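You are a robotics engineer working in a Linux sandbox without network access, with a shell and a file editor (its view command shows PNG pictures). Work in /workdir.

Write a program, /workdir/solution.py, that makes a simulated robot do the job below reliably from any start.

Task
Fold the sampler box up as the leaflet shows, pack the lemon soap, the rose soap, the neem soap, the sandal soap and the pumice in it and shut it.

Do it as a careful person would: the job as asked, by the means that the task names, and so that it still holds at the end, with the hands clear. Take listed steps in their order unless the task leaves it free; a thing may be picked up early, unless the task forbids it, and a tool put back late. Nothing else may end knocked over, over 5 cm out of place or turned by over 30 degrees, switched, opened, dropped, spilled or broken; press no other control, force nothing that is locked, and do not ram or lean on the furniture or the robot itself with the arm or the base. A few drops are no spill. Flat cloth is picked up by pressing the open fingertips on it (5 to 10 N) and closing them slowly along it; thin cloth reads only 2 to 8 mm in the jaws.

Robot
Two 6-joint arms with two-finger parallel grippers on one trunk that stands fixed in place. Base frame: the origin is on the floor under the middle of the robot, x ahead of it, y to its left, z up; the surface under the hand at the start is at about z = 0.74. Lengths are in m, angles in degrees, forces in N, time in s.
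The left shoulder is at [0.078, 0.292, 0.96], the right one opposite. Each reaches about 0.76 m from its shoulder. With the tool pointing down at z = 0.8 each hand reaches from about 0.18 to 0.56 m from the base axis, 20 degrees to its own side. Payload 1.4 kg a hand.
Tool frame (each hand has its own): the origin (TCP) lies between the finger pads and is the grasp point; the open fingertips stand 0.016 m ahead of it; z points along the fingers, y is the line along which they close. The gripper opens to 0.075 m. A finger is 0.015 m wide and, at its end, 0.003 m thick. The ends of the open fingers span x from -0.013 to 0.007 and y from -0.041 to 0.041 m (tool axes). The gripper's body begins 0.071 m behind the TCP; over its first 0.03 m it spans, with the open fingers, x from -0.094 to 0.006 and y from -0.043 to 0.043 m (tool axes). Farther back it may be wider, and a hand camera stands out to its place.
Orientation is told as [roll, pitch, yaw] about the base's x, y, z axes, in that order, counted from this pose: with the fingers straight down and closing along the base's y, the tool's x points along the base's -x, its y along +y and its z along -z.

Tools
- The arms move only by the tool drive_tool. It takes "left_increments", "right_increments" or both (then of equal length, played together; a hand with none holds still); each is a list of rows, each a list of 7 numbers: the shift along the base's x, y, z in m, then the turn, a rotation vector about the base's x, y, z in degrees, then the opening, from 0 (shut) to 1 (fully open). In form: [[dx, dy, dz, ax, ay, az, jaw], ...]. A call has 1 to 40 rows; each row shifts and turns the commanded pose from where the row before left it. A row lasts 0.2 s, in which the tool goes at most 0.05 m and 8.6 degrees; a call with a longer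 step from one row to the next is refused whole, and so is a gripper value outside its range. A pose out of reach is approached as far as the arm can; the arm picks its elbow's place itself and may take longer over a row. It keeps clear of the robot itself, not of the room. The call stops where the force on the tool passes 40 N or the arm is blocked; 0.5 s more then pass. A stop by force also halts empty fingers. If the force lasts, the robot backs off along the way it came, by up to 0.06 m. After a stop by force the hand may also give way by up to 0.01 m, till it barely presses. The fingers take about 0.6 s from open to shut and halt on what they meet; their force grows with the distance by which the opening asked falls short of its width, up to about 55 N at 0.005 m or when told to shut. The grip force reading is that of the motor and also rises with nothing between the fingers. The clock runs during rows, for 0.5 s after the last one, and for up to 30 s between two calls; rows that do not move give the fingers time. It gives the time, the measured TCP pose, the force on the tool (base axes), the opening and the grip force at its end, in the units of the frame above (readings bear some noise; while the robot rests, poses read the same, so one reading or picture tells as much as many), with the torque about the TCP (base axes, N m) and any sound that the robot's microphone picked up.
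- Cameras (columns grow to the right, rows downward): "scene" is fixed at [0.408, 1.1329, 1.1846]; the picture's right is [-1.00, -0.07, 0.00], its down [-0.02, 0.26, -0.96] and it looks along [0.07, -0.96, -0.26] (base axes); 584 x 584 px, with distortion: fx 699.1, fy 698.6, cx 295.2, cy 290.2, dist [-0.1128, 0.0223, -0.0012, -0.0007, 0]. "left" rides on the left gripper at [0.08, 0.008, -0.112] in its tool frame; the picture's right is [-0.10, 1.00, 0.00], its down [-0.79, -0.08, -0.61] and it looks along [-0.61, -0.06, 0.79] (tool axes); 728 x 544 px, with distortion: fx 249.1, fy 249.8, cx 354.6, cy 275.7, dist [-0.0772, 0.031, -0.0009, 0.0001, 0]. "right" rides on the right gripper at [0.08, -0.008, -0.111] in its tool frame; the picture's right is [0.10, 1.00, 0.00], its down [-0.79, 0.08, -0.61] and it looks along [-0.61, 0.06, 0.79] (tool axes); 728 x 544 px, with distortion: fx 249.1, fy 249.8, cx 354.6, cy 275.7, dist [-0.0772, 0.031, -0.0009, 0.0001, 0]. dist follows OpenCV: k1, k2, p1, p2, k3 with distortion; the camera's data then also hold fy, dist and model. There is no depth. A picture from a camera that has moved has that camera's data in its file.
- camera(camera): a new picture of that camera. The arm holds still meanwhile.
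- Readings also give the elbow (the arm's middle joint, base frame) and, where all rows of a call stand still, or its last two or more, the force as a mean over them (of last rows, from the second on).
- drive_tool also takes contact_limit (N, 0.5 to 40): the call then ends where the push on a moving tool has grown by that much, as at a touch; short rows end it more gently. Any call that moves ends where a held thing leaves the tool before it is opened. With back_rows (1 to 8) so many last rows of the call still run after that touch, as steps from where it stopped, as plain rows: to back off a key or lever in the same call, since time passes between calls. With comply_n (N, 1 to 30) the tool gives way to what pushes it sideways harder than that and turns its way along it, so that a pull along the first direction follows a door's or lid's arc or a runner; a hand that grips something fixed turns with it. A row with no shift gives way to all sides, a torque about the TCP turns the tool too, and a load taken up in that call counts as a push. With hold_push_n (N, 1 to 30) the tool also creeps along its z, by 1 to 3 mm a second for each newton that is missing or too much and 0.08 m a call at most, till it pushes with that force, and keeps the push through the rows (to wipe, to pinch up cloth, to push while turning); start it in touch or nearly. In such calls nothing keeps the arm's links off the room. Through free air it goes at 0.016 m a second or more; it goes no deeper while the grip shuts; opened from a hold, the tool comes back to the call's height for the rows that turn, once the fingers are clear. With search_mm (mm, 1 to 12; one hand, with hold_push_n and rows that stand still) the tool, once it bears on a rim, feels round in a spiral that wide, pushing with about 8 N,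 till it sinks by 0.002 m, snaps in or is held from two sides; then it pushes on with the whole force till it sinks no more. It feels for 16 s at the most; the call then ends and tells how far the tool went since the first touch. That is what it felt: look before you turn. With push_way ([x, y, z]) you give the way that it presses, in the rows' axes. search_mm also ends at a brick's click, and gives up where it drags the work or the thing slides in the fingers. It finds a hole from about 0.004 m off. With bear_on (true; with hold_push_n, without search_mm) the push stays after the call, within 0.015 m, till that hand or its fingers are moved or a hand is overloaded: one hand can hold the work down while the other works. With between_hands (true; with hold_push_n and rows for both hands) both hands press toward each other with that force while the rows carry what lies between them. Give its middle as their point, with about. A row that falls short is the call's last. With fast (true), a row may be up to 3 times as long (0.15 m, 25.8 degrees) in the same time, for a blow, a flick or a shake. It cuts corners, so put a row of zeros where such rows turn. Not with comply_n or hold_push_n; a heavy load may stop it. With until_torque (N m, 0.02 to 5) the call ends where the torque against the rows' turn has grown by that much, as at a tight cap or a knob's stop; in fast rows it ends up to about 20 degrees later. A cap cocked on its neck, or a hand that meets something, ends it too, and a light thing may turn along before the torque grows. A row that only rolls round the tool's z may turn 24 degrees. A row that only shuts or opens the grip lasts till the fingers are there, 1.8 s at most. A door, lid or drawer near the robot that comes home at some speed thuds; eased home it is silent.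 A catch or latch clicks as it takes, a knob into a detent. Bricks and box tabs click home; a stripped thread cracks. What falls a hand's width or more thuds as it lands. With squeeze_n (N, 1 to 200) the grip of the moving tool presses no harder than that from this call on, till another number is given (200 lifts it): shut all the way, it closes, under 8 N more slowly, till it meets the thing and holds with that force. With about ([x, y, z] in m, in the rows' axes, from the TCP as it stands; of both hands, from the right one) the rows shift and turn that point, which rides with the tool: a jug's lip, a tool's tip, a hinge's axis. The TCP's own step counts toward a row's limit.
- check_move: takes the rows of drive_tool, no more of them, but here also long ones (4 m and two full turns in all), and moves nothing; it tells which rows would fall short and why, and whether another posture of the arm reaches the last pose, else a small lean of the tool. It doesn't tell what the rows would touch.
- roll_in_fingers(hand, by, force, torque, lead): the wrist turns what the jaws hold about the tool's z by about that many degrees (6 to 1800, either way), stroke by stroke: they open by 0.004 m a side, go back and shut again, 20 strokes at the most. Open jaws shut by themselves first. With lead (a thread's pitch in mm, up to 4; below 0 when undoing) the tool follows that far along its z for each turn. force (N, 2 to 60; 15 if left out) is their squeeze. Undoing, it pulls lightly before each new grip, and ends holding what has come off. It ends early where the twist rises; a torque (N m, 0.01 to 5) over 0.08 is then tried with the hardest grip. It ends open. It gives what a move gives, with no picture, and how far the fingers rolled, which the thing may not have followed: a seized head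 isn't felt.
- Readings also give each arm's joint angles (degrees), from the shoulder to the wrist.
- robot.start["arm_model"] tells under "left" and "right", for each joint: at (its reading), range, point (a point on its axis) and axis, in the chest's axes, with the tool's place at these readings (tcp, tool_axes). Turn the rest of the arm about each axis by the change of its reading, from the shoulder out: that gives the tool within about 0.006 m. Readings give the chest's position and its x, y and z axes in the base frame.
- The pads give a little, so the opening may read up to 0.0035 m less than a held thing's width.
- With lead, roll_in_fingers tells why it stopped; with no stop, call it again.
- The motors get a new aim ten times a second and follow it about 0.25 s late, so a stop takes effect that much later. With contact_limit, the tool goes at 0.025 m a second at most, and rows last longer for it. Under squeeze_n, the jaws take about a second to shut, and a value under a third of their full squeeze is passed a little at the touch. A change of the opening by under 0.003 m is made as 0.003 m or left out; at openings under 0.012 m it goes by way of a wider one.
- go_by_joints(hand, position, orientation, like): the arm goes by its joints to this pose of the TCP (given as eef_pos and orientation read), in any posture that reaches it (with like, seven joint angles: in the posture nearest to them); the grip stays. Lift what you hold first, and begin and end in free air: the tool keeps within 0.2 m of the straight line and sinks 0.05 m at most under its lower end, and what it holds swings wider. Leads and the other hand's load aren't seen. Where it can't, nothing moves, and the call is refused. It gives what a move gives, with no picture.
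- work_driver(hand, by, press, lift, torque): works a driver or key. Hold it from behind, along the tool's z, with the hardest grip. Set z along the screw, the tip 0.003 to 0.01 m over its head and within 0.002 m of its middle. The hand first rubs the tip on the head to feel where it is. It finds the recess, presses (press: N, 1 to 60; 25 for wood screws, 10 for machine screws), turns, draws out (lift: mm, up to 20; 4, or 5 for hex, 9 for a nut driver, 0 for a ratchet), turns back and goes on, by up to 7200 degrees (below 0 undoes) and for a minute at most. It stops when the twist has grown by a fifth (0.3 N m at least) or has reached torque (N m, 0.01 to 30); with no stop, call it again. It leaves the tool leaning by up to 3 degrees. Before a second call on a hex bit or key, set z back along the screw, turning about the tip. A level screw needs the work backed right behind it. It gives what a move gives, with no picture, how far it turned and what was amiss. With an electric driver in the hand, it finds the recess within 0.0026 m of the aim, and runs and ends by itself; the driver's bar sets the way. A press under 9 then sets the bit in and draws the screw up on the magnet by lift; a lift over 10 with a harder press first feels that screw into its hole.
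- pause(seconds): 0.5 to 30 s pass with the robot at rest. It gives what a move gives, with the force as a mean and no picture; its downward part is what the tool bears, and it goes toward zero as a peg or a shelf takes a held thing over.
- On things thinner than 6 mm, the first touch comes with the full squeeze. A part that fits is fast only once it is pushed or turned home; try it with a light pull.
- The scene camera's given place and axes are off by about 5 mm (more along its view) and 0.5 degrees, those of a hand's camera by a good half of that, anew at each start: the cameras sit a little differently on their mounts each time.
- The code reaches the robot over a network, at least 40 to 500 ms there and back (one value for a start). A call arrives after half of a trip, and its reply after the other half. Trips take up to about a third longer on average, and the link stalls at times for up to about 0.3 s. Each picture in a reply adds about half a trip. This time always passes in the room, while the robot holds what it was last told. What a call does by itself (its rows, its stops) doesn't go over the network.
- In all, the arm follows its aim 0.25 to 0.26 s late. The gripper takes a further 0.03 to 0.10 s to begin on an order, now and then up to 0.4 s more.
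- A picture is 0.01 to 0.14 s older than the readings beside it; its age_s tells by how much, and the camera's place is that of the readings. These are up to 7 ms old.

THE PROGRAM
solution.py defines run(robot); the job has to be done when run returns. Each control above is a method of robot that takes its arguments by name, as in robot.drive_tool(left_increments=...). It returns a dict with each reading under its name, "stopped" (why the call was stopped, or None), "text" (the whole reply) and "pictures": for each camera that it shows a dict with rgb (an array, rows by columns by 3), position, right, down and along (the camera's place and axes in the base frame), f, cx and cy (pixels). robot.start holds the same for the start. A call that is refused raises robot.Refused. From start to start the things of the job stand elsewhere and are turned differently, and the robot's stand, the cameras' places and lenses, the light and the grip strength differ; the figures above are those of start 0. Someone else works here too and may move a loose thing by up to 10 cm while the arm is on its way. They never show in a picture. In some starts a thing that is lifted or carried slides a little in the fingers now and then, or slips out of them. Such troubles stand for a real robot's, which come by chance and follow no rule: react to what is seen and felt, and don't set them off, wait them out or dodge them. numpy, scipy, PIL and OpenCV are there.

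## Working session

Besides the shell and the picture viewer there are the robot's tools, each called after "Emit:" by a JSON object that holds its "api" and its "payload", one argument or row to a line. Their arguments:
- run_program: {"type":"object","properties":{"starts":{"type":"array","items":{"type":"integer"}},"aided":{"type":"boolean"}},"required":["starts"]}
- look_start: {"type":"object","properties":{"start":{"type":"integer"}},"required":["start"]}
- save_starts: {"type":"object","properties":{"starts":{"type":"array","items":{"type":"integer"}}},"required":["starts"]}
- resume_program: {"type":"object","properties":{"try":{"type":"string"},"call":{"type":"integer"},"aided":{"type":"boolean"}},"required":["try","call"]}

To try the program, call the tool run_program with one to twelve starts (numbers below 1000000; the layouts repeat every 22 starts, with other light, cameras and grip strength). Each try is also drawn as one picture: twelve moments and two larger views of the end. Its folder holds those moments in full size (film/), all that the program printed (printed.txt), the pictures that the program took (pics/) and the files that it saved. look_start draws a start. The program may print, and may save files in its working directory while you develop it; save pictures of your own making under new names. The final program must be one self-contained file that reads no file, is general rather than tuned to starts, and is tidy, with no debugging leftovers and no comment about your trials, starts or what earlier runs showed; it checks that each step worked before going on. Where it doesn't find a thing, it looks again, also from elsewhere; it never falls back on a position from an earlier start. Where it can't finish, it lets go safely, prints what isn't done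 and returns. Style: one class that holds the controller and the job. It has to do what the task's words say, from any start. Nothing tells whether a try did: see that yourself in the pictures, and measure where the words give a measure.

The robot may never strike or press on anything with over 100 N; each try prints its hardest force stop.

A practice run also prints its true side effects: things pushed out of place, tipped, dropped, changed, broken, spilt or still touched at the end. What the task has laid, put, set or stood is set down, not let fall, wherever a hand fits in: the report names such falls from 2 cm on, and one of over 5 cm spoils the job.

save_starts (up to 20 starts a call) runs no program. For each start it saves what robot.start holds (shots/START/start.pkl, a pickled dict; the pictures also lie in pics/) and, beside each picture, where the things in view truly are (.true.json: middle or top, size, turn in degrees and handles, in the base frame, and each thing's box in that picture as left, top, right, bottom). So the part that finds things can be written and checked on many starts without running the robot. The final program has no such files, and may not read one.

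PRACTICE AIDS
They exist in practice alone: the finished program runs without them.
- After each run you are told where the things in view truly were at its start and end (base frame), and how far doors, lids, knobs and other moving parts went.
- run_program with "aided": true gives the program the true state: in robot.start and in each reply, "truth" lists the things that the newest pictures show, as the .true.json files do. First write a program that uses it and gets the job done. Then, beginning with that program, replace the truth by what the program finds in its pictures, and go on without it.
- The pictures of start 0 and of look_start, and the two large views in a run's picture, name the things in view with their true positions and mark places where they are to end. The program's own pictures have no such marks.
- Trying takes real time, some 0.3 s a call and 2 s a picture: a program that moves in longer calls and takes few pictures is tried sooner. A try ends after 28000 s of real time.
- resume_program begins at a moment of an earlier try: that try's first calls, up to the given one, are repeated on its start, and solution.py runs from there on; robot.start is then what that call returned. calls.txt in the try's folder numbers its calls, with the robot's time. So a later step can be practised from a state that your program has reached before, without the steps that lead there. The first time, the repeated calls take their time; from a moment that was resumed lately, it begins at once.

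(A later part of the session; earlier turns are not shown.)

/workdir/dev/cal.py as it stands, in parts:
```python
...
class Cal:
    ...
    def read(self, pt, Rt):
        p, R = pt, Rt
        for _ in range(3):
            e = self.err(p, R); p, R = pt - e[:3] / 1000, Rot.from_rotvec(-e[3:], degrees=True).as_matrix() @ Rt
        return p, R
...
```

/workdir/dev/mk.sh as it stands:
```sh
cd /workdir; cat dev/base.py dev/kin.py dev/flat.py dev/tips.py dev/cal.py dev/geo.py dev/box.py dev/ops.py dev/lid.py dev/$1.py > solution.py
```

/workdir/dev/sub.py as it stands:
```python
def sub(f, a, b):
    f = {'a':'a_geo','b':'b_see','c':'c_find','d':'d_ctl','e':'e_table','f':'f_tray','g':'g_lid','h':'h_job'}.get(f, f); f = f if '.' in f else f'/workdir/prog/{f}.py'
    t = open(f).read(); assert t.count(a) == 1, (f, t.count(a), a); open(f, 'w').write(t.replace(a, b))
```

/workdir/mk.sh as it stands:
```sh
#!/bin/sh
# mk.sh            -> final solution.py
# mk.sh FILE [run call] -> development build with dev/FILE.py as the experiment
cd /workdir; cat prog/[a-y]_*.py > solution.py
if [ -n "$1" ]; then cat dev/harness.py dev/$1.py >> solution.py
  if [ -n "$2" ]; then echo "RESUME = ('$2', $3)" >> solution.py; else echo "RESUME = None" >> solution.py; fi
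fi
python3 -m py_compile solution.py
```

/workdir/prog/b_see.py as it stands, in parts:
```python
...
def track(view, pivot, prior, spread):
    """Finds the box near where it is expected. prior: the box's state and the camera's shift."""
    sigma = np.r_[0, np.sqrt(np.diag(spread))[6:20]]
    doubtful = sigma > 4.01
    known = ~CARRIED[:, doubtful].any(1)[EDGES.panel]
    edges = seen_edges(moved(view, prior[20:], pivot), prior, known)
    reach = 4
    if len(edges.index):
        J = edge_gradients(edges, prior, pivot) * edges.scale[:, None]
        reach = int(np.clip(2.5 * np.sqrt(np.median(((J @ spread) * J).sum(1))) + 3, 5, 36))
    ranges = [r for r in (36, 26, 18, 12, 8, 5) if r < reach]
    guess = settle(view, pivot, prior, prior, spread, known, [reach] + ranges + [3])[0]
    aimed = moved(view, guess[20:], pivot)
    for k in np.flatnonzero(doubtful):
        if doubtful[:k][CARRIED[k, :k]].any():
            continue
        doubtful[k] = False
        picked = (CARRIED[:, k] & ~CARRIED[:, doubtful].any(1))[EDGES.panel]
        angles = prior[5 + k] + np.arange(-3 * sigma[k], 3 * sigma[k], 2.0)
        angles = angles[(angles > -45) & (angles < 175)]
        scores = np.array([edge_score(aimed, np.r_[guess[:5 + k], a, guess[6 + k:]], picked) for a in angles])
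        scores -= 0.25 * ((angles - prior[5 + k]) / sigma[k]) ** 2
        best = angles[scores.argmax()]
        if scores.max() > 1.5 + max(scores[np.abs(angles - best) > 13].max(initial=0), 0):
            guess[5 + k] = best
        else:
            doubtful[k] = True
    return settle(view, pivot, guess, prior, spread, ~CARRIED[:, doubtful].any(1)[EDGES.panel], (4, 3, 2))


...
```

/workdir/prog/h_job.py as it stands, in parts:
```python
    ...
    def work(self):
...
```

```bash
cd /workdir && cat prog/g_*.py prog/h_*.py dev/harness.py dev/x1.py dev/off.py dev/smoke.py dev/sub.py
```

```text
    # ------------------------------------------------------------ the lid

    def lid(self):
        """The lid's crease and axes, in the box's axes, as they are estimated."""
        k = FOLDS.index('lid')
        R, origin = [a[k] for a in panel_frames(self.state)]
        return self.axes.T @ (origin + R @ PANELS[k].crease - self.origin), self.axes.T @ R

    def expect_lid(self, back, lid, sigma, tipped=0):
        """The tray and the lid have been put this way."""
        self.state[:3] = self.origin + self.axes @ (FRONT_EDGE - Ry(-tipped) @ FRONT_EDGE)
        self.doubt(4, 2, 1.5)
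        self.state[2], self.state[4] = (FRONT_EDGE - Ry(-tipped) @ FRONT_EDGE)[2], -tipped
        self.expect('back', back, sigma)
        self.expect('lid', lid, sigma)

    def take_lid(self, s):
        """Tips the tray so that this hand can pinch the lid, and stands the lid upright."""
        back, lid = self.angle('back'), self.angle('lid')
        by_flap = self.angle('wing', s) > 15
        tipped = np.clip(90 - back - lid, 0, 45) if by_flap or back + lid < 45 else 0
        tipping = self.grip_side(-s, *TIP_GRIP)
        self.move({-s: [tipping(a, (0, 0, -1)) for a in np.linspace(0, tipped, 5)]})
        self.expect_lid(back, lid, 3, tipped)

        def grip(frame, jaw=0, out=0, **more):
            if by_flap:
                return flap_grip(s, frame, self.angle('flap'), jaw, out)
            return wing_grip(s, frame, 0, jaw, out - 32, 52, 55, **more)

        self.approach(s, grip(self.lid(), 60, 85, upright_by=20, under=10))
        self.move({s: [grip(self.lid(), 60, upright_by=20, under=10)]})
        back, lid, tipped = self.angle('back'), self.angle('lid'), -self.state[4]
        self.expect('back', 50, 20)
        self.expect('lid', 20, 10)
        if back < 20:
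            self.move({s: [grip(lid_frame(back + 10, lid, tipped), 25, upright_by=10)]})
        self.pinch(s, grip(lid_frame(max(back, 20), lid, tipped)))
        self.move({s: [grip(lid_frame(b, lid, tipped)) for b in np.linspace(max(back, 20), 48, 4)]}, step=12)
        self.unpinch(-s)
        self.travel(-s, Way(vec(-20, -s * 200, 150), sideways(-s, 45, -10), 45))
        self.move({s: [grip(lid_frame(48 + 42 * t, lid, tipped * (1 - t))) for t in np.linspace(0, 1, 6)]})
        self.move({s: [grip(lid_frame(90, a)) for a in np.linspace(lid, 32, 4)]})
        self.pause(3)
        self.move({s: [grip(lid_frame(80, 32)), grip(lid_frame(62, 28))]}, step=15)
        self.expect_lid(59, 30, 3)

    def fold_wing(self, s):
        """Turns a wing in between the fingers, then presses it flat to the lid and lets it spring back to upright."""
        start = self.angle('wing', s)
        if start < 45:
            self.approach(s, wing_grip(s, self.lid(), start, 45, 60))
            frame = self.lid()
            self.expect(('wing', s), 60, 25)
            self.move({s: [wing_grip(s, frame, start, 45)]})
            self.pinch(s, wing_grip(s, frame, start))
            self.move({s: [wing_grip(s, frame, a) for a in np.linspace(start, 105, 9)]})
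            self.pause(3)
            self.move({s: [wing_grip(s, frame, 85), wing_grip(s, frame, 62)]}, swing=4)
            self.move({s: [wing_grip(s, frame, *row) for row in ((62, 30), (62, 30), (62, 30, 45), (30, 30, 70))]})
            self.expect_lid(self.angle('back'), self.angle('lid'), 3)

        def finger(v, n, jaw, force=(0, 0)):
            R = Ry(90) @ sideways(s, 60)
            return on(frame, Way(vec(62, s * v, n), R, jaw, vec(-5, np.sign(R[2, 1]) * jaw / 2, 16),
                                 vec(0, s * force[0], force[1])))

        def face(a, jaw=55, force=0, over=0):
            c, n = cs(a)
            return finger(77 + 28 * c + 1.5 * n, 28 * n + (over - 1.5) * c, jaw, (-force * n, force * c))

        frame = self.lid()
        self.approach(s, finger(135, 22, 55))
        frame = self.lid()
        self.expect(('wing', s), 101, 20)
        self.move({s: [finger(99, 22, 55)]})
        self.move({s: [face(62, 55, 2, 6), face(75, 55, 2, 8), face(90, 55, 2), face(105, 55, 3), face(120, 50, 3),
                       finger(55, 22, 42, (-3, 0)), finger(46, 20, 36, (-2, 0))]}, step=6)
        self.move({s: [finger(46, 14, 22), finger(46, 4, 0)]}, step=4, squeeze_n=200)
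        self.pause(4)
        self.move({s: [finger(48, 14, 19), finger(50, 20, 35), face(125, 45)]}, step=4)
        self.move({s: [face(a, 50) for a in (115, 105, 95, 85)]}, step=3)
        self.move({s: [finger(100, 28, 55), finger(140, 28, 55)]})
        self.expect_lid(self.angle('back'), self.angle('lid'), 3)
        self.look(s)

    def hand_over(self, s):
        """This hand takes the lid by its flap, and the other lets go."""
        self.approach(s, flap_grip(s, self.lid(), 0, 40, 65))
        frame = self.lid()
        self.move({s: [flap_grip(s, frame, 0, 40)]})
        self.pinch(s, flap_grip(s, frame))
        self.move({-s: [wing_grip(-s, frame, 0, jaw, out, 52, 55) for jaw, out in ((30, -32), (30, -32), (30, 55))]})
        self.expect_lid(self.angle('back'), self.angle('lid'), 3)

    def fold_flap(self, s):
        """Turns the flap in between the fingers while the other hand backs the lid, and lets the lid lean back."""
        def frame(t):
            return lid_frame(back + (38 - back) * t, lid + (22 - lid) * t)

        def backing(t, force=0, up=34, v=55, off=1.5):
            R = Ry(90) @ sideways(-s, 57)
            return on(frame(t), Way(vec(up, -s * v, -off), R, 55, vec(-5, -np.sign(R[2, 1]) * 27.5, 16), force * EZ))

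        back, lid, start = self.angle('back'), self.angle('lid'), self.angle('flap')
        self.travel(-s, backing(0, 0, 45, 135, 8))
        self.move({-s: [backing(0, 0, 40, 110, 8), backing(0, off=8)]})
        self.expect('flap', 57, 20)
        steps = np.linspace(0, 1, 9)[1:]
        self.move({s: [flap_grip(s, frame(t), start + (104 - start) * t) for t in steps],
                   -s: [backing(t, 1.2) for t in steps]})
        self.pause(3)
        self.move({s: [flap_grip(s, frame(1), 85), flap_grip(s, frame(1), 64)], -s: [backing(1)]}, swing=4)
        self.move({s: [flap_grip(s, frame(1), 64, 30, out) for out in (0, 0, 60)]})
        self.move({-s: [backing(1, off=8), backing(1, 0, 55, 135, 8)]})
        self.expect_lid(38, 20, 6)

    def fold_lid(self):
        """Stands the back wall up, then folds the wings and the flap in; one hand holds the lid all the while."""
        near, far = -self.far, self.far
        if self.wing_in(near):
            self.take_lid(near)
        else:
            self.take_lid(far)
            self.repeat(lambda: self.wing_in(near), lambda: self.fold_wing(near))
            self.hand_over(near)
        self.repeat(lambda: self.wing_in(far), lambda: self.fold_wing(far))
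        self.fold_flap(near)
        self.inspect(far)

    def shut_lid(self):
        """One hand brings the lid over by its flap and steers that inside; the other holds the lid, then the box."""
        s, tips = self.far, finger_points(0, length=0)

        def pushing(R, place, normal, force, off):
            lead = foremost(tips @ R.T, normal) * (1, 0, 1)
            return Way(place - (1.5 + off) * normal - lead, R, 0, TIP, force * normal)

        def on_flap(back, lid, flap, force=0, off=0):
            crease, L = lid_frame(back, lid)
            F = L @ Ry(-flap)
            return pushing(sideways(s, 45, -12), crease + L @ (119.2, s * 12, 0) + 28 * F[:, 0], F[:, 2], force, off)

        def on_lid(lid, force=0, off=0):
            crease, L = lid_frame(89, lid)
            return pushing(sideways(-s, 58, -3), crease + L @ (42, -s * 55, 0), L[:, 2], force, off)

        def fork(lid, flap, inward=0, down=0, up=0, front=None):
            crease, L = lid_frame(89, lid)
            rear = crease + L @ (78, 0, -1.5)
            front = crease + L @ (119.2 * EX + Ry(-flap) @ (27, 0, -1.5)) if front is None else vec(front, 0, 55)
            span = rear - front
            R = sideways(s, 45, -math.degrees(math.atan2(span[2], span[0])))
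            return Way((front + rear) / 2 + (0, s * 25, up), R, min(75, np.linalg.norm(span)), vec(4, 0, 16),
                       (inward, 0, -down))

        def stop(u, z=38, force=0):
            return Way(vec(u, s * 15, z), sideways(-s, 42, 18), 0, TIP, (-force, 0, 0))

        self.park(-s)
        back, lid, flap = self.angle('back'), self.angle('lid'), self.angle('flap')
        self.approach(s, shifted(on_flap(back, lid, flap, off=12), 0, s * 100, 20))
        back, lid, flap = self.angle('back'), self.angle('lid'), self.angle('flap')
        self.move({s: [on_flap(back, lid, flap, off=10)]})
        self.move({s: [on_flap(back + (89 - back) * t, lid + (47 - lid) * t, flap + 9 * min(1, 3 * t),
                               1.1 * min(1, 3 * t)) for t in np.linspace(0, 1, 9)]}, step=12)
        self.expect_lid(90, 45, 3)
        self.approach(-s, shifted(on_lid(46, off=12), 20, -s * 100, 20))
        self.move({-s: [on_lid(46, off=12), on_lid(47, 0.5)]}, step=20)
        self.servo({-s: [on_lid(54, 2.3), on_lid(61, 2.4)]}, step=8)
        self.move({s: [on_flap(89, 47, 65, off=10), fork(63, 56, up=30)]})
        self.expect_lid(90, 59, 3)
        self.look(s)
        self.move({s: [fork(63, 56, up=8)]})
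        self.move({s: [fork(63, 56, -0.5, 1)]}, step=4)
        self.move({-s: [on_lid(61, off=12), stop(100, 85), stop(88)]})
        self.move({-s: [stop(72, force=0.5)]}, step=6)
        self.expect('lid', 88, 18)
        self.expect('back', 88, 10)
        self.expect('flap', 85, 15)
        self.servo({s: [fork(63, 68, 0.2, 1), fork(64, 80, 1, 1), fork(64, 92, 2, 1), fork(65, 105, 3.2, 1)],
                    -s: [stop(71, force=force) for force in (0.8, 1.4, 2.3, 3.3)]}, step=4)
        self.move({s: [fork(69, 105, 3.2, 1.5), fork(73, 103, 3.2, 1.5), fork(78, 0, 3.2, 3, front=-54)],
                   -s: [stop(71, force=3.3)]}, step=3)
        self.move({s: [fork(80, 0, 1.5, 3.5, front=-58), fork(82, 0, 0, 3.5, front=-63)],
                   -s: [stop(71, force=1.5)]}, step=1.5)
        self.move({s: [fork(86, 0, 0, 3, front=-69), fork(90, 0, 0, 4, front=-73)]}, step=3)
        self.pause(4)
        self.move({-s: [stop(74), stop(90)]}, step=5)
        self.move({s: [fork(90, 0, front=-74), fork(90, 0, up=15, front=-74)]}, step=3)
        self.rise(s, 70)
        self.rise(-s, 90)
        self.doubt(5, 3)
        self.inspect(s)


    def press_lid(self):
        """Presses the lid's front edge down with two fingertips."""
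        s, way = -self.far, Way(vec(-35, 0, 49), upright(), 60)
        self.park(-s)
        self.approach(s, shifted(way, z=90))
        self.expect('lid', 92, 6)
        self.move({s: [shifted(way, z=30), shifted(way, z=10), way._replace(push=-3 * EZ)]}, step=6)
        self.pause(3)
        self.move({s: [shifted(way, z=12)]}, step=3)
        self.rise(s, 80)
        self.inspect(s)

    # ------------------------------------------------------------ the job

    def let_go(self):
        """Sets down what the hands hold, opens them and draws them back."""
        for s in SIDES:
            goal = Goal(*self.read_pose(s), 0)
            self.goal[s] = goal._replace(jaw=self.goal[s].jaw)
            with suppress(RuntimeError, self.robot.Refused):
                if self.held.get(s) and self.width(s) > 12:
                    self.move({s: [goal._replace(p=goal.p + (8 - self.tip(s)[2]) * EZ)]}, contact_limit=8)
            self.soaps.pop(self.held.pop(s, None), None)
            with suppress(RuntimeError, self.robot.Refused):
                if self.tip(s)[2] < 200 and np.abs(self.tip(s)[:2]).max() < 200 or self.tip(s)[2] < 60:
                    self.unpinch(s, max(self.width(s) + 12, 25 * (self.width(s) > 1.2)))
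        self.doubt(6, 3, 1)

    def achieve(self, what, done, act, tries=4):
        """Acts until a step is seen to be done."""
        for _ in range(tries):
            if done():
                return
            try:
                act()
            except (RuntimeError, self.robot.Refused) as trouble:
                print(f'Trouble while trying to {what}: {trouble}')
                self.let_go()
                with suppress(RuntimeError, self.robot.Refused):
                    self.inspect(-self.far)
        if not done():
            raise RuntimeError(f'could not {what}')

    def at(self, stage, act, *arguments):
        """The action, done with the box at its place for a stage."""
        def placed():
            self.slide_box(stage)
            act(*arguments)

        return placed

    def steps(self):
        """The job: for each step what it is, how to tell that it is done, and how to do it."""
        yield 'find the box', lambda: self.work_y is not None, self.survey
        yield 'make room', lambda: len(self.soaps) == len(SOAPS) and not self.in_the_way(self.work_y), self.clear_way, 12
        for s in SIDES:
            yield f'fold the {HAND[s]} side up', lambda: self.angle('side', s) > 83, self.at('walls', self.raise_side, s)
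        for s in SIDES:
            for end in SIDES:
                yield (f'fold a {HAND[s]} ear in', lambda: self.angle('ear', s, end) > 78,
                       self.at('walls', self.fold_ear, s, end))
        yield 'crease the front wall', lambda: self.angle('front') > 11, self.at('front', self.crease_front)
        yield 'lock the front wall', lambda: self.locked, self.at('front', self.lock_front)
        yield 'fold the lid', lambda: all(map(self.wing_in, SIDES)) and self.angle('flap') > 40, self.at('lid', self.fold_lid)
        yield 'pack the soaps and the pumice', lambda: len(self.packed) == len(SOAPS), self.pack_next, 20
        yield 'shut the lid', lambda: self.angle('lid') > 78, self.shut_lid
        yield 'press the lid home', lambda: self.angle('lid') > 88, self.press_lid

    def work(self):
        try:
            for step in self.steps():
                self.achieve(*step)
        except RuntimeError as trouble:
            print(f'Not done: I {trouble}, nor what comes after that.')
        for s in SIDES:
            with suppress(RuntimeError, self.robot.Refused):
                self.park(s)


def run(robot):
    BoxFolder(robot).work()


# ================================================================ development harness
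import pickle, time, sys, glob, traceback, os
AB = ['', 'F', 'T', 'I', 'B', 'L', 'P', 'sl', 'fl', 'bl', 'wl', 'sr', 'fr', 'br', 'wr']
TN = {'front wall': 'front', 'wall top': 'top', 'inner wall': 'inner', 'back wall': 'back', 'lid': 'lid', 'lid flap': 'flap'}
for _s in SIDES: TN.update({f'{HAND[_s]} side': ('side', _s), f'{HAND[_s]} front ear': ('ear', _s, -1), f'{HAND[_s]} back ear': ('ear', _s, 1), f'{HAND[_s]} lid wing': ('wing', _s)})
class Stop(BaseException): pass
import types; sys.modules['sol'] = types.ModuleType('sol'); sys.modules['sol'].Goal = Goal; sys.modules['sol'].Way = Way; Goal.__module__ = Way.__module__ = 'sol'
class Dev(BoxFolder):
    def __init__(self, robot):
        super().__init__(robot); self.n = 0; self.T = {}; self.tb = None; self.ts = {}; self.np = 0; self.fresh = set(); self.note(robot.start)
        if RESUME:
            self.__dict__.update(pickle.load(open(glob.glob(f'/workdir/runs/{RESUME[0]}*')[0] + f'/ck/{RESUME[1]}.pkl', 'rb'))); self.np = self.j = 0
        self.out = open('log.txt', 'w', buffering=1); os.makedirs('ck', exist_ok=True); os.makedirs('lk', exist_ok=True)
    def say(self, *a): print(f"#{self.n} t{self.reading.get('clock', 0):.0f}", *a, file=self.out)
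    def note(self, r):
        self.fresh = set()
        for t in r.get('truth') or []:
            n = t['name'].replace('sampler box ', '')
            if n in TN: self.T[AB[FOLDS.index(TN[n])]] = t['now']; self.fresh.add(AB[FOLDS.index(TN[n])])
            elif n == 'sampler box': self.tb = t
            elif n in SOAPS: self.ts[n] = t
    def truth(self, est=False):
        s = ''
        if self.tb:
            c = np.array(self.tb['centre'][:2]) * 1000; h = wrap(self.tb['yaw'] + 90)
            s = f"[{c[0]:.0f},{c[1]:.0f},{h:.0f}" + (f" t{self.tb['tilt']}" if self.tb.get('tilt') else '') + (f" e{self.state[0] - c[0]:+.0f},{self.state[1] - c[1]:+.0f},{wrap(self.state[5] - h):+.1f}" if est else '') + ']'
        for k, a in enumerate(AB):
            if not a: continue
            t, e, sg = self.T.get(a, 0), self.state[5 + k], math.sqrt(self.spread[5 + k, 5 + k])
            if getattr(self, 'locked', 0) and a not in 'B L P wl wr'.split(): continue
            if est and (abs(t) > 1.5 or abs(e) > 1.5): s += f" {a}{t:.0f}{'' if a in self.fresh else '~'}" + (f"({e:.0f}{'?' * (sg > 4.01)})" if abs(e - t) > 3 or sg > 4.01 else '')
            elif abs(t) > 1.5 and a in self.fresh: s += f" {a}{t:.0f}"
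        return s
    def where(self):
        f = sys._getframe(2); w = []
        while f:
            if f.f_code.co_name not in ('call', 'move', 'run', 'achieve', 'logged', 'placed', 'experiment', 'travel', 'rise', 'work', '<lambda>', '<listcomp>', '<module>', 'look', 'picture', 'pause') and f.f_code.co_filename == run.__code__.co_filename: w.append(f'{f.f_code.co_name}:{f.f_lineno - f.f_code.co_firstlineno}')
            f = f.f_back
        return '<'.join(w[:2])
    def call(self, tool, **a):
        r = super().call(tool, **a); self.n += 1; self.note(r)
        extra = ' | '.join(l for l in r['text'].split('\n') if l and not l.startswith(('left_', 'right_', 'chest', 'clock', 'left joints', 'right joints', 'truth')))
        if tool == 'camera': self.np += 1; self.pic = r['pictures'][a['camera']]
        else:
            hs = [s for s in SIDES if HAND[s] + '_increments' in a]; F = lambda v: ','.join('%.0f' % x for x in v)
            self.say(self.where(), *[f"{HAND[s][0]}@{F(self.tip(s))} w{self.width(s):.1f} F{F(self.axes.T @ r[HAND[s] + '_wrist_force'])}" for s in hs], self.truth(), '!' + extra[:260] if extra or r['stopped'] else '')
        return r
    def picture(self, s):
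        snap = pickle.dumps({k: v for k, v in self.__dict__.items() if k in ('state', 'spread', 'visited', 'mounts', 'origin', 'axes', 'soaps', 'held', 'T', 'tb', 'ts', 'goal')})
        v = super().picture(s); self.lastview = v
        pickle.dump(dict(s=s, snap=snap, read={k: x for k, x in self.reading.items() if k not in ('pictures', 'truth')}, pic={k: x for k, x in self.pic.items() if k != 'rgb'}, T=self.T, tb=self.tb, ts=self.ts, where=self.where(), png=cv2.imencode('.png', np.asarray(self.pic['rgb'])[..., ::-1])[1]), open(f'lk/{self.n:04d}.pkl', 'wb'))
        return v
    def look(self, s):
        t0 = time.process_time(); v = super().look(s); w = self.lastview
        self.say(self.where(), 'LOOK', HAND.get(s, 'scene'), 'ok' if v else 'LOST', f'{w.hits.sum():.0f}/{w.shown.sum():.0f} s{w.surprise:.0f} {time.process_time() - t0:.1f}s', self.truth(True)); return v
    def achieve(self, what, done, act, tries=4):
        self.k = getattr(self, 'k', 0); self.j = getattr(self, 'j', 0) + 1
        if self.j <= self.k: return
        if what.startswith(getattr(experiment, 'stop', '@')): raise Stop
        def logged():
            self.check(); self.say('=====', what, self.truth(True))
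            try: act()
            except Exception as e: self.say('TROUBLE', repr(e)); self.troubles = getattr(self, 'troubles', 0) + 1; raise
        super().achieve(what, done, logged, min(tries, getattr(experiment, 'tries', 99)) if tries == 4 else tries); self.k = self.j
    def spot(self, s, name):
        o = super().spot(s, name); t = self.ts.get(name); w = self.lastview
        self.say(self.where(), 'SPOT', name, f'box {w.hits.sum():.0f}/{w.shown.sum():.0f}', o and f'm{o.match:.2f} {o.place[:2].round()} {o.yaw:.0f} h{o.size[2]:.0f}', t and f"true {np.round(np.array(t['centre']) * 1000 - TABLE)} {wrap(t['yaw'], 180):.0f}", self.packed.get(name, ''), self.truth(True)); return o
    def map_table(self, views):
        super().map_table(views); self.say('MAP', f'near {self.near_edge:.0f} left {self.left_edge:.0f} y {self.work_y}', [self.stage_x(k, self.work_y) for k in ('walls', 'front', 'lid')], self.in_the_way(self.work_y), len(self.soaps))
    def check(self):
        pickle.dump({k: ({a: b for a, b in v.items() if a != 'pictures'} if k == 'reading' else v) for k, v in self.__dict__.items() if k not in ('robot', 'out', 'pic', 'lastview', 'j')}, open(f'ck/{self.n}.pkl', 'wb'))
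def run(robot):
    D = Dev(robot)
    try: experiment(D)
    except Stop: pass
    except Exception: D.say('EXC', traceback.format_exc()); print(traceback.format_exc()[-300:])
    D.check(); D.say('END', D.truth(True))
def experiment(D):
    D.map_table = lambda views: None
    D.survey(); del D.map_table
"""offline helpers for the real program"""
import pickle, glob, json, time, os, sys, copy
exec(''.join(open(f).read() for f in sorted(glob.glob('/workdir/prog/[a-y]_*.py'))))
np.set_printoptions(precision=1, suppress=True, linewidth=220)
TN = {'front wall': 'front', 'wall top': 'top', 'inner wall': 'inner', 'back wall': 'back', 'lid': 'lid', 'lid flap': 'flap'}
for _s in SIDES: TN.update({f'{HAND[_s]} side': ('side', _s), f'{HAND[_s]} front ear': ('ear', _s, -1), f'{HAND[_s]} back ear': ('ear', _s, 1), f'{HAND[_s]} lid wing': ('wing', _s)})
AB = ['', 'F', 'T', 'I', 'B', 'L', 'P', 'sl', 'fl', 'bl', 'wl', 'sr', 'fr', 'br', 'wr']
def rundir(n, start='*'): return sorted(glob.glob('/workdir/runs/*'))[-1] if n == 'last' else glob.glob(f'/workdir/runs/{int(n):03d}_start{start}')[0]
def png_for(d, meta):
    for f in glob.glob(d + '/pics/*.json'):
        j = json.load(open(f))
        if np.allclose(j.get('position', 9), meta['position'], atol=2e-4) and abs(j.get('age_s', 0) - meta.get('age_s', 0)) < 1e-6: return f[:-5] + '.png'
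class Fake:
    def __init__(s, read): s.start = read
    def camera(s, camera): return {'pictures': {camera: s.pic}, 'text': ''}
def overlay(B, view, rgb, k=2, state=None):
    a = B.aimed(view); im = cv2.resize(np.ascontiguousarray(rgb[..., ::-1]), None, fx=k, fy=k, interpolation=cv2.INTER_CUBIC)
    m = cv2.resize(np.isfinite(view.screen).astype(np.uint8), None, fx=k, fy=k); cv2.drawContours(im, cv2.findContours(m, cv2.RETR_LIST, 1)[0], -1, (120, 60, 0), 1)
    e = seen_edges(a, B.state if state is None else state, np.ones(len(EDGES.panel), bool))
    for p, o in zip(e.pixel, e.outline): cv2.circle(im, tuple(np.round(((p + 0.5) * k - 0.5) * 16).astype(int)), 20, (0, 0, 255) if o else (0, 255, 0), -1, cv2.LINE_AA, 4)
    return im
def sheet(ims, c=2, f='/workdir/v/a.png'):
    h, w = max(i.shape[0] for i in ims), max(i.shape[1] for i in ims); ims = [np.pad(i, ((0, h - i.shape[0]), (0, w - i.shape[1]), (0, 0))) for i in ims]
    while len(ims) % c: ims.append(ims[0] * 0)
    cv2.imwrite(f, np.vstack([np.hstack(ims[i:i + c]) for i in range(0, len(ims), c)]))
import types; sys.modules['sol'] = types.ModuleType('sol'); sys.modules['sol'].Goal = Goal; sys.modules['sol'].Way = Way
def lk(run, start, n=None):
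    fs = sorted(glob.glob(rundir(run, start) + '/lk/*.pkl')); return [int(os.path.basename(f)[:4]) for f in fs] if n is None else pickle.load(open(rundir(run, start) + f'/lk/{n:04d}.pkl', 'rb'))
def revive(d, final=None):
    """a BoxFolder as it was before a logged picture, the view and the rgb"""
    rgb = cv2.imdecode(d['png'], 1)[..., ::-1]; F = Fake({**d['read'], 'text': ''}); F.pic = {**d['pic'], 'rgb': rgb}; B = BoxFolder(F); B.__dict__.update(pickle.loads(d['snap']))
    if final: B.__dict__.update({k: copy.deepcopy(final[k]) for k in ('state', 'spread', 'visited', 'mounts')})
    return B, B.picture(d['s']), rgb
def ck(run, start, n=None):
    fs = sorted(glob.glob(rundir(run, start) + '/ck/*.pkl'), key=lambda f: int(os.path.basename(f)[:-4])); return pickle.load(open(fs[-1] if n is None else rundir(run, start) + f'/ck/{n}.pkl', 'rb'))
"""runs solution.py against a kinematic stand-in that only has the start pictures: catches crashes, nothing else"""
import runpy, pickle, os, sys, numpy as np
from scipy.spatial.transform import Rotation as Ro
st = pickle.load(open(f'/workdir/shots/{sys.argv[1] if sys.argv[1:] else 20}/start.pkl', 'rb')); os.makedirs('/tmp/smoke', exist_ok=True); os.chdir('/tmp/smoke')
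class R:
    Refused = KeyError; start = st; r = {**st, 'text': '', 'stopped': None}
    def camera(s, camera): return {**s.r, 'pictures': {camera: st['pictures'][camera]}}
    def pause(s, seconds): return s.r
    def drive_tool(s, **k):
        s.r = dict(s.r)
        for h in ('left', 'right'):
            for w in k.get(h + '_increments', []):
                assert np.linalg.norm(w[:3]) <= 0.05 and np.linalg.norm(w[3:6]) <= 8.6
                s.r[h + '_eef_pos'] = list(np.add(s.r[h + '_eef_pos'], w[:3])); s.r[h + '_gripper_width'] = max(0.003, w[6] * 0.075)
                s.r[h + '_orientation'] = list((Ro.from_rotvec(w[3:6], degrees=True) * Ro.from_euler('xyz', s.r[h + '_orientation'], degrees=True)).as_euler('xyz', degrees=True))
        return s.r
runpy.run_path('/workdir/solution.py')['run'](R())
def sub(f, a, b):
    f = {'a':'a_geo','b':'b_see','c':'c_find','d':'d_ctl','e':'e_table','f':'f_tray','g':'g_lid','h':'h_job'}.get(f, f); f = f if '.' in f else f'/workdir/prog/{f}.py'
    t = open(f).read(); assert t.count(a) == 1, (f, t.count(a), a); open(f, 'w').write(t.replace(a, b))
```

```bash
cd /workdir && cat > dev/x2.py <<'E'
def experiment(D):
    D.work()
experiment.stop = 'fold a left ear'
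experiment.tries = 2
E
python3 - <<'E'
exec(open('dev/sub.py').read())
sub('b',"(angles > -45)","(angles > -60)")
E
sh mk.sh x2 && timeout 900 python3 dev/smoke.py 20; tail -n 30 /tmp/smoke/log.txt | cut -c1-200
```

```text
Trouble while trying to make room: the fingers missed the pumice
Trouble while trying to make room: the fingers missed the pumice
Trouble while trying to make room: the fingers missed the pumice
Trouble while trying to make room: the fingers missed the pumice
Trouble while trying to make room: the fingers missed the pumice
Trouble while trying to make room: the fingers missed the pumice
Trouble while trying to make room: the fingers missed the pumice
Trouble while trying to make room: the fingers missed the pumice
Trouble while trying to make room: the fingers missed the pumice
Trouble while trying to make room: the fingers missed the pumice
Trouble while trying to make room: the fingers missed the pumice
Trouble while trying to make room: the fingers missed the pumice
Not done: I could not make room, nor what comes after that.
#124 t0 unpinch:3<let_go:11 l@1,185,59 w25.0 F-0,0,0  
#125 t0 park:4<inspect:3 l@-75,302,135 w75.0 F-0,0,0  
#126 t0 inspect:4 r@0,-30,110 w75.0 F0,1,0  
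#127 t0 inspect:5 LOOK right ok 160/163 s0 0.1s  L0~
#127 t0 ===== make room  L0~
#128 t0 park:4<pick:3 r@-65,-281,131 w75.0 F0,1,0  
#129 t0 pick:4<shift_soap:9 l@1,185,64 w75.0 F-0,0,0  
#130 t0 pick:5<shift_soap:9 SPOT pumice box 186/219 m0.89 [359.  95.] 12 h18 None   L0~
#131 t0 pick:11<shift_soap:9 l@4,185,26 w50.0 F-0,0,0  
#132 t0 pick:12<shift_soap:9 l@6,186,4 w50.0 F-0,0,0  
#133 t0 pick:13<shift_soap:9 l@6,186,4 w3.0 F-0,0,0  
#133 t0 TROUBLE RuntimeError('the fingers missed the pumice')
#134 t0 unpinch:3<let_go:11 l@1,185,59 w25.0 F-0,0,0  
#135 t0 park:4<inspect:3 l@-75,302,135 w75.0 F-0,0,0  
#136 t0 inspect:4 r@0,-30,110 w75.0 F0,1,0  
#137 t0 inspect:5 LOOK right ok 160/163 s0 0.1s  L0~
#137 t0 ===== make room  L0~
#138 t0 park:4<pick:3 r@-65,-281,131 w75.0 F0,1,0  
#139 t0 pick:4<shift_soap:9 l@1,185,64 w75.0 F-0,0,0  
#140 t0 pick:5<shift_soap:9 SPOT pumice box 186/219 m0.89 [360.  95.] 13 h18 None   L0~
#141 t0 pick:11<shift_soap:9 l@5,185,26 w50.0 F-0,0,0  
#142 t0 pick:12<shift_soap:9 l@6,186,4 w50.0 F-0,0,0  
#143 t0 pick:13<shift_soap:9 l@6,186,4 w3.0 F-0,0,0  
#143 t0 TROUBLE RuntimeError('the fingers missed the pumice')
#144 t0 unpinch:3<let_go:11 l@1,185,59 w25.0 F-0,0,0  
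#145 t0 park:4<inspect:3 l@-75,302,136 w75.0 F-0,0,0  
#146 t0 inspect:4 r@0,-30,110 w75.0 F0,1,0  
#147 t0 inspect:5 LOOK right ok 160/163 s0 0.1s  L0~
#148 t0 park:4 r@-65,-281,131 w75.0 F0,1,0  
#148 t0 END  L0~
```

Emit:
{"api": "run_program", "payload": {
  "starts": [0,7,10,20],
  "aided": true
}}

```text
start 0: the program ran to its end; ended at 261 s after 138 calls; force stops 1, the hardest at 40 N; side effects: none; picture: runs/073_start0/film.png
truly, at the start (base frame, m): sampler box middle [0.43, -0.001, 0.741], turned -89.0 degrees; lemon soap middle [0.334, 0.197, 0.749], turned 147.0 degrees; sampler box inside top [0.432, -0.001, 0.743], turned -89.0 degrees; rose soap middle [0.461, -0.211, 0.749], turned -100.0 degrees; neem soap middle [0.627, 0.235, 0.749], turned 140.0 degrees; sandal soap middle [0.368, -0.192, 0.749], turned -151.0 degrees; pumice middle [0.493, 0.192, 0.749], turned -55.0 degrees; sampler box right front ear middle [0.341, -0.108, 0.741], turned to -0.0 degrees (shut 90.0, open 0.0); sampler box wall top middle [0.313, -0.002, 0.741], turned to -0.0 degrees (shut 90.0, open 0.0); sampler box front wall middle [0.341, -0.002, 0.741], turned to -0.0 degrees (shut 90.0, open 0.0); sampler box inner wall middle [0.285, -0.002, 0.741], turned to -0.0 degrees (shut 90.0, open 0.0); sampler box right side middle [0.431, -0.107, 0.741], turned to -0.0 degrees (shut 90.0, open 0.0); sampler box right back ear middle [0.52, -0.106, 0.741], turned to 0.0 degrees (shut 90.0, open 0.0); sampler box left front ear middle [0.339, 0.104, 0.741], turned to -0.0 degrees (shut 90.0, open 0.0); sampler box back wall middle [0.519, 0.0, 0.741], turned to -0.0 degrees (shut 90.0, open 0.0); sampler box left side middle [0.429, 0.105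, 0.741], turned to -0.0 degrees (shut 90.0, open 0.0)
truly, at the end (base frame, m): sampler box middle [0.373, 0.001, 0.742], turned -94.0 degrees; lemon soap middle [0.334, 0.197, 0.749], turned 147.0 degrees; sampler box inside top [0.374, 0.0, 0.743], turned -94.0 degrees; rose soap middle [0.461, -0.211, 0.749], turned -100.0 degrees; neem soap middle [0.627, 0.235, 0.749], turned 140.0 degrees; sandal soap middle [0.368, -0.192, 0.749], turned -151.0 degrees; pumice middle [0.493, 0.192, 0.749], turned -55.0 degrees; sampler box left front ear middle [0.289, 0.096, 0.766], turned to -16.0 degrees (shut 90.0, open 0.0); sampler box right front ear middle [0.275, -0.1, 0.742], turned to 0.6 degrees (shut 90.0, open 0.0); red tray middle [0.402, -0.43, 0.754], turned -90.0 degrees; sampler box right side middle [0.366, -0.105, 0.742], turned to 0.0 degrees (shut 90.0, open 0.0); sampler box left side middle [0.378, 0.082, 0.766], turned to 88.6 degrees (shut 90.0, open 0.0); sampler box right back ear middle [0.454, -0.111, 0.742], turned to 0.0 degrees (shut 90.0, open 0.0); sampler box left back ear middle [0.466, 0.085, 0.766], turned to -16.3 degrees (shut 90.0, open 0.0); sampler box wall top middle [0.256, 0.008, 0.742], turned to 0.2 degrees (shut 90.0, open 0.0); sampler box front wall middle [0.283, 0.006, 0.742], turned to -0.0 degrees (shut 90.0, open 0.0)
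truly, parts that move: sampler box right front ear turns from 90 (shut) to 0 (open) degrees: -0 at the start, -0 to 0.7 on the way, 0.6 at the end; sampler box wall top turns from 90 (shut) to 0 (open) degrees: -0 at the start, -0 to 0.2 on the way, 0.2 at the end; sampler box front wall turns from 90 (shut) to 0 (open) degrees: -0 at the start, -0 to 0.6 on the way, -0 at the end; sampler box inner wall turns from 90 (shut) to 0 (open) degrees: -0 at the start, -0 to -0 on the way, -0 at the end; sampler box right side turns from 90 (shut) to 0 (open) degrees: -0 at the start, -0 to -0 on the way, 0 at the end; sampler box right back ear turns from 90 (shut) to 0 (open) degrees: 0 at the start, 0 to 0 on the way, 0 at the end; sampler box left front ear turns from 90 (shut) to 0 (open) degrees: -0 at the start, -35.6 to -0 on the way, -16 at the end; sampler box back wall turns from 90 (shut) to 0 (open) degrees: -0 at the start, -0.5 to -0 on the way, 0 at the end
Trouble while trying to fold the right side up: the box does not slide to its place
Trouble while trying to fold the right side up: stopped in row 5 (left hand): the force on the tool passed its limit at 40 N (the readings are from after the stop); the commanded pose is now the measured one
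Not done: I could not fold the right side up, nor what comes after that.

start 7: the program ran to its end; ended at 151 s after 99 calls; force stops 1, the hardest at 40 N; side effects: none; picture: runs/073_start7/film.png
truly, at the start (base frame, m): sampler box middle [0.395, -0.022, 0.741], turned -103.0 degrees; lemon soap middle [0.366, 0.201, 0.749], turned -100.0 degrees; sampler box inside top [0.397, -0.022, 0.743], turned -103.0 degrees; rose soap middle [0.594, -0.285, 0.749], turned -19.0 degrees; neem soap middle [0.275, 0.199, 0.749], turned -76.0 degrees; sandal soap middle [0.308, -0.264, 0.749], turned -116.0 degrees; pumice middle [0.59, 0.183, 0.749], turned -101.0 degrees; sampler box right front ear middle [0.283, -0.104, 0.741], turned to -0.0 degrees (shut 90.0, open 0.0); sampler box right side middle [0.371, -0.125, 0.741], turned to -0.0 degrees (shut 90.0, open 0.0); sampler box left front ear middle [0.332, 0.102, 0.741], turned to -0.0 degrees (shut 90.0, open 0.0); sampler box front wall middle [0.308, -0.001, 0.741], turned to -0.0 degrees (shut 90.0, open 0.0); sampler box left side middle [0.42, 0.082, 0.741], turned to -0.0 degrees (shut 90.0, open 0.0); sampler box wall top middle [0.281, 0.005, 0.741], turned to -0.0 degrees (shut 90.0, open 0.0); sampler box inner wall middle [0.254, 0.012, 0.741], turned to 0.0 degrees (shut 90.0, open 0.0); sampler box right back ear middle [0.457, -0.145, 0.741], turned to 0.0 degrees (shut 90.0, open 0.0); sampler box back wall middle [0.482, -0.042, 0.741], turned to -0.0 degrees (shut 90.0, open 0.0)
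truly, at the end (base frame, m): sampler box middle [0.359, -0.069, 0.742], turned -94.0 degrees; lemon soap middle [0.366, 0.201, 0.749], turned -100.0 degrees; sampler box inside top [0.36, -0.069, 0.743], turned -94.0 degrees; rose soap middle [0.594, -0.285, 0.749], turned -19.0 degrees; neem soap middle [0.275, 0.199, 0.749], turned -76.0 degrees; sandal soap middle [0.308, -0.264, 0.749], turned -116.0 degrees; pumice middle [0.59, 0.183, 0.749], turned -101.0 degrees; red tray middle [0.352, -0.53, 0.754], turned -90.0 degrees; sampler box left front ear middle [0.277, 0.044, 0.742], turned to 0.0 degrees (shut 90.0, open 0.0); sampler box right front ear middle [0.26, -0.168, 0.742], turned to 0.0 degrees (shut 90.0, open 0.0); sampler box right side middle [0.35, -0.175, 0.742], turned to 0.0 degrees (shut 90.0, open 0.0); sampler box left side middle [0.367, 0.037, 0.742], turned to 0.0 degrees (shut 90.0, open 0.0); sampler box right back ear middle [0.439, -0.182, 0.742], turned to 0.0 degrees (shut 90.0, open 0.0); bristle head middle [0.515, -0.475, 0.758], turned -90.0 degrees; sampler box left back ear middle [0.455, 0.03, 0.742], turned to 0.0 degrees (shut 90.0, open 0.0); sampler box front wall middle [0.27, -0.062, 0.742], turned to 0.0 degrees (shut 90.0, open 0.0)
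truly, parts that move: sampler box right front ear turns from 90 (shut) to 0 (open) degrees: -0 at the start, -0 to -0 on the way, 0 at the end; sampler box right side turns from 90 (shut) to 0 (open) degrees: -0 at the start, -0 to -0 on the way, 0 at the end; sampler box left front ear turns from 90 (shut) to 0 (open) degrees: -0 at the start, -0 to -0 on the way, 0 at the end; sampler box front wall turns from 90 (shut) to 0 (open) degrees: -0 at the start, -0 to -0 on the way, 0 at the end; sampler box left side turns from 90 (shut) to 0 (open) degrees: -0 at the start, -0 to -0 on the way, 0 at the end; sampler box wall top turns from 90 (shut) to 0 (open) degrees: -0 at the start, -0 to -0 on the way, -0 at the end; sampler box inner wall turns from 90 (shut) to 0 (open) degrees: 0 at the start, 0 to 0 on the way, -0 at the end; sampler box right back ear turns from 90 (shut) to 0 (open) degrees: 0 at the start, 0 to 0 on the way, 0 at the end
Trouble while trying to fold the left side up: the box does not slide to its place
Trouble while trying to fold the left side up: stopped in row 4 (right hand): the force on the tool passed its limit at 40 N (the readings are from after the stop); the commanded pose is now the measured one
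Not done: I could not fold the left side up, nor what comes after that.

start 10: the program ran to its end; ended at 130 s after 91 calls; force stops 1, the hardest at 40 N; side effects: none; picture: runs/073_start10/film.png
truly, at the start (base frame, m): sampler box middle [0.379, 0.016, 0.741], turned -103.0 degrees; lemon soap middle [0.287, 0.25, 0.749], turned 61.0 degrees; sampler box inside top [0.381, 0.015, 0.743], turned -103.0 degrees; rose soap middle [0.273, -0.173, 0.749], turned -158.0 degrees; neem soap middle [0.361, 0.209, 0.749], turned -17.0 degrees; sandal soap middle [0.453, -0.177, 0.749], turned 165.0 degrees; pumice middle [0.465, 0.211, 0.749], turned -132.0 degrees; sampler box right side middle [0.356, -0.088, 0.741], turned to -0.0 degrees (shut 90.0, open 0.0); sampler box right front ear middle [0.268, -0.068, 0.741], turned to -0.0 degrees (shut 90.0, open 0.0); sampler box left front ear middle [0.314, 0.139, 0.741], turned to -0.0 degrees (shut 90.0, open 0.0); sampler box left side middle [0.402, 0.119, 0.741], turned to -0.0 degrees (shut 90.0, open 0.0); sampler box right back ear middle [0.442, -0.107, 0.741], turned to 0.0 degrees (shut 90.0, open 0.0); sampler box front wall middle [0.292, 0.035, 0.741], turned to -0.0 degrees (shut 90.0, open 0.0); sampler box wall top middle [0.265, 0.041, 0.741], turned to -0.0 degrees (shut 90.0, open 0.0); sampler box inner wall middle [0.238, 0.047, 0.741], turned to -0.0 degrees (shut 90.0, open 0.0); sampler box back wall middle [0.466, -0.004, 0.741], turned to -0.0 degrees (shut 90.0, open 0.0)
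truly, at the end (base frame, m): sampler box middle [0.364, 0.019, 0.742], turned -97.0 degrees; lemon soap middle [0.287, 0.25, 0.749], turned 61.0 degrees; sampler box inside top [0.366, 0.018, 0.743], turned -97.0 degrees; rose soap middle [0.273, -0.173, 0.749], turned -158.0 degrees; neem soap middle [0.361, 0.209, 0.749], turned -17.0 degrees; sandal soap middle [0.453, -0.177, 0.749], turned 165.0 degrees; pumice middle [0.465, 0.211, 0.749], turned -132.0 degrees; red tray middle [0.352, -0.43, 0.754], turned -90.0 degrees; sampler box left front ear middle [0.286, 0.134, 0.742], turned to 0.0 degrees (shut 90.0, open 0.0); sampler box right front ear middle [0.262, -0.076, 0.742], turned to 0.0 degrees (shut 90.0, open 0.0); sampler box right side middle [0.352, -0.087, 0.742], turned to 0.0 degrees (shut 90.0, open 0.0); sampler box left side middle [0.376, 0.124, 0.742], turned to 0.0 degrees (shut 90.0, open 0.0); sampler box right back ear middle [0.44, -0.097, 0.742], turned to 0.2 degrees (shut 90.0, open 0.0); bristle head middle [0.515, -0.375, 0.758], turned -90.0 degrees; sampler box left back ear middle [0.464, 0.114, 0.742], turned to 0.1 degrees (shut 90.0, open 0.0); sampler box wall top middle [0.248, 0.032, 0.742], turned to -0.0 degrees (shut 90.0, open 0.0)
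truly, parts that move: sampler box right side turns from 90 (shut) to 0 (open) degrees: -0 at the start, -0 to -0 on the way, 0 at the end; sampler box right front ear turns from 90 (shut) to 0 (open) degrees: -0 at the start, -0 to -0 on the way, 0 at the end; sampler box left front ear turns from 90 (shut) to 0 (open) degrees: -0 at the start, -0 to -0 on the way, 0 at the end; sampler box left side turns from 90 (shut) to 0 (open) degrees: -0 at the start, -0 to -0 on the way, 0 at the end; sampler box right back ear turns from 90 (shut) to 0 (open) degrees: 0 at the start, 0 to 0.2 on the way, 0.2 at the end; sampler box front wall turns from 90 (shut) to 0 (open) degrees: -0 at the start, -0 to -0 on the way, 0 at the end; sampler box wall top turns from 90 (shut) to 0 (open) degrees: -0 at the start, -0 to -0 on the way, -0 at the end; sampler box inner wall turns from 90 (shut) to 0 (open) degrees: -0 at the start, -0 to -0 on the way, -0 at the end
Trouble while trying to fold the left side up: stopped in row 4 (left hand): the force on the tool passed its limit at 40 N (the readings are from after the stop); the commanded pose is now the measured one
Trouble while trying to fold the left side up: the box does not slide to its place
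Not done: I could not fold the left side up, nor what comes after that.

start 20: the program ran to its end; ended at 189 s after 109 calls; force stops 0; side effects: none; picture: runs/073_start20/film.png
truly, at the start (base frame, m): sampler box middle [0.349, -0.086, 0.741], turned -91.0 degrees; lemon soap middle [0.315, 0.197, 0.749], turned 10.0 degrees; sampler box inside top [0.35, -0.086, 0.743], turned -91.0 degrees; rose soap middle [0.394, -0.285, 0.749], turned 177.0 degrees; neem soap middle [0.589, 0.128, 0.749], turned 51.0 degrees; sandal soap middle [0.283, -0.295, 0.749], turned -59.0 degrees; pumice middle [0.36, 0.101, 0.749], turned -167.0 degrees; sampler box right side middle [0.347, -0.192, 0.741], turned to -0.0 degrees (shut 90.0, open 0.0); sampler box left front ear middle [0.26, 0.022, 0.741], turned to -0.0 degrees (shut 90.0, open 0.0); sampler box left side middle [0.35, 0.021, 0.741], turned to -0.0 degrees (shut 90.0, open 0.0); sampler box right front ear middle [0.257, -0.19, 0.741], turned to -0.0 degrees (shut 90.0, open 0.0); sampler box right back ear middle [0.436, -0.193, 0.741], turned to 0.0 degrees (shut 90.0, open 0.0); sampler box front wall middle [0.259, -0.084, 0.741], turned to -0.0 degrees (shut 90.0, open 0.0); sampler box back wall middle [0.438, -0.087, 0.741], turned to -0.0 degrees (shut 90.0, open 0.0); sampler box wall top middle [0.232, -0.084, 0.741], turned to -0.0 degrees (shut 90.0, open 0.0); sampler box inner wall middle [0.204, -0.083, 0.741], turned to 0.0 degrees (shut 90.0, open 0.0)
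truly, at the end (base frame, m): sampler box middle [0.366, -0.078, 0.742], turned -90.0 degrees; lemon soap middle [0.315, 0.197, 0.749], turned 10.0 degrees; sampler box inside top [0.368, -0.078, 0.743], turned -90.0 degrees; rose soap middle [0.394, -0.285, 0.749], turned 177.0 degrees; neem soap middle [0.589, 0.128, 0.749], turned 51.0 degrees; sandal soap middle [0.283, -0.295, 0.749], turned -59.0 degrees; pumice middle [0.36, 0.101, 0.749], turned -167.0 degrees; sampler box right side middle [0.367, -0.161, 0.766], turned to 87.5 degrees (shut 90.0, open 0.0); sampler box right front ear middle [0.277, -0.167, 0.766], turned to -11.9 degrees (shut 90.0, open 0.0); sampler box right back ear middle [0.455, -0.166, 0.766], turned to -12.0 degrees (shut 90.0, open 0.0); sampler box front wall middle [0.277, -0.079, 0.742], turned to 0.0 degrees (shut 90.0, open 0.0); sampler box left side middle [0.366, 0.005, 0.766], turned to 86.1 degrees (shut 90.0, open 0.0); sampler box back wall middle [0.455, -0.078, 0.742], turned to -0.0 degrees (shut 90.0, open 0.0); sampler box wall top middle [0.249, -0.079, 0.742], turned to 0.4 degrees (shut 90.0, open 0.0); sampler box left front ear middle [0.275, 0.009, 0.766], turned to -8.5 degrees (shut 90.0, open 0.0); sampler box left back ear middle [0.454, 0.01, 0.766], turned to -8.6 degrees (shut 90.0, open 0.0)
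truly, parts that move: sampler box right side turns from 90 (shut) to 0 (open) degrees: -0 at the start, -0 to 148.5 on the way, 87.5 at the end; sampler box left front ear turns from 90 (shut) to 0 (open) degrees: -0 at the start, -22.6 to -0 on the way, -8.5 at the end; sampler box left side turns from 90 (shut) to 0 (open) degrees: -0 at the start, -0 to 146.3 on the way, 86.1 at the end; sampler box right front ear turns from 90 (shut) to 0 (open) degrees: -0 at the start, -27.8 to 1.2 on the way, -11.9 at the end; sampler box right back ear turns from 90 (shut) to 0 (open) degrees: 0 at the start, -28.1 to 0 on the way, -12 at the end; sampler box front wall turns from 90 (shut) to 0 (open) degrees: -0 at the start, -0 to 2.4 on the way, 0 at the end; sampler box back wall turns from 90 (shut) to 0 (open) degrees: -0 at the start, -0.7 to -0 on the way, -0 at the end; sampler box wall top turns from 90 (shut) to 0 (open) degrees: -0 at the start, -0 to 0.4 on the way, 0.4 at the end
```

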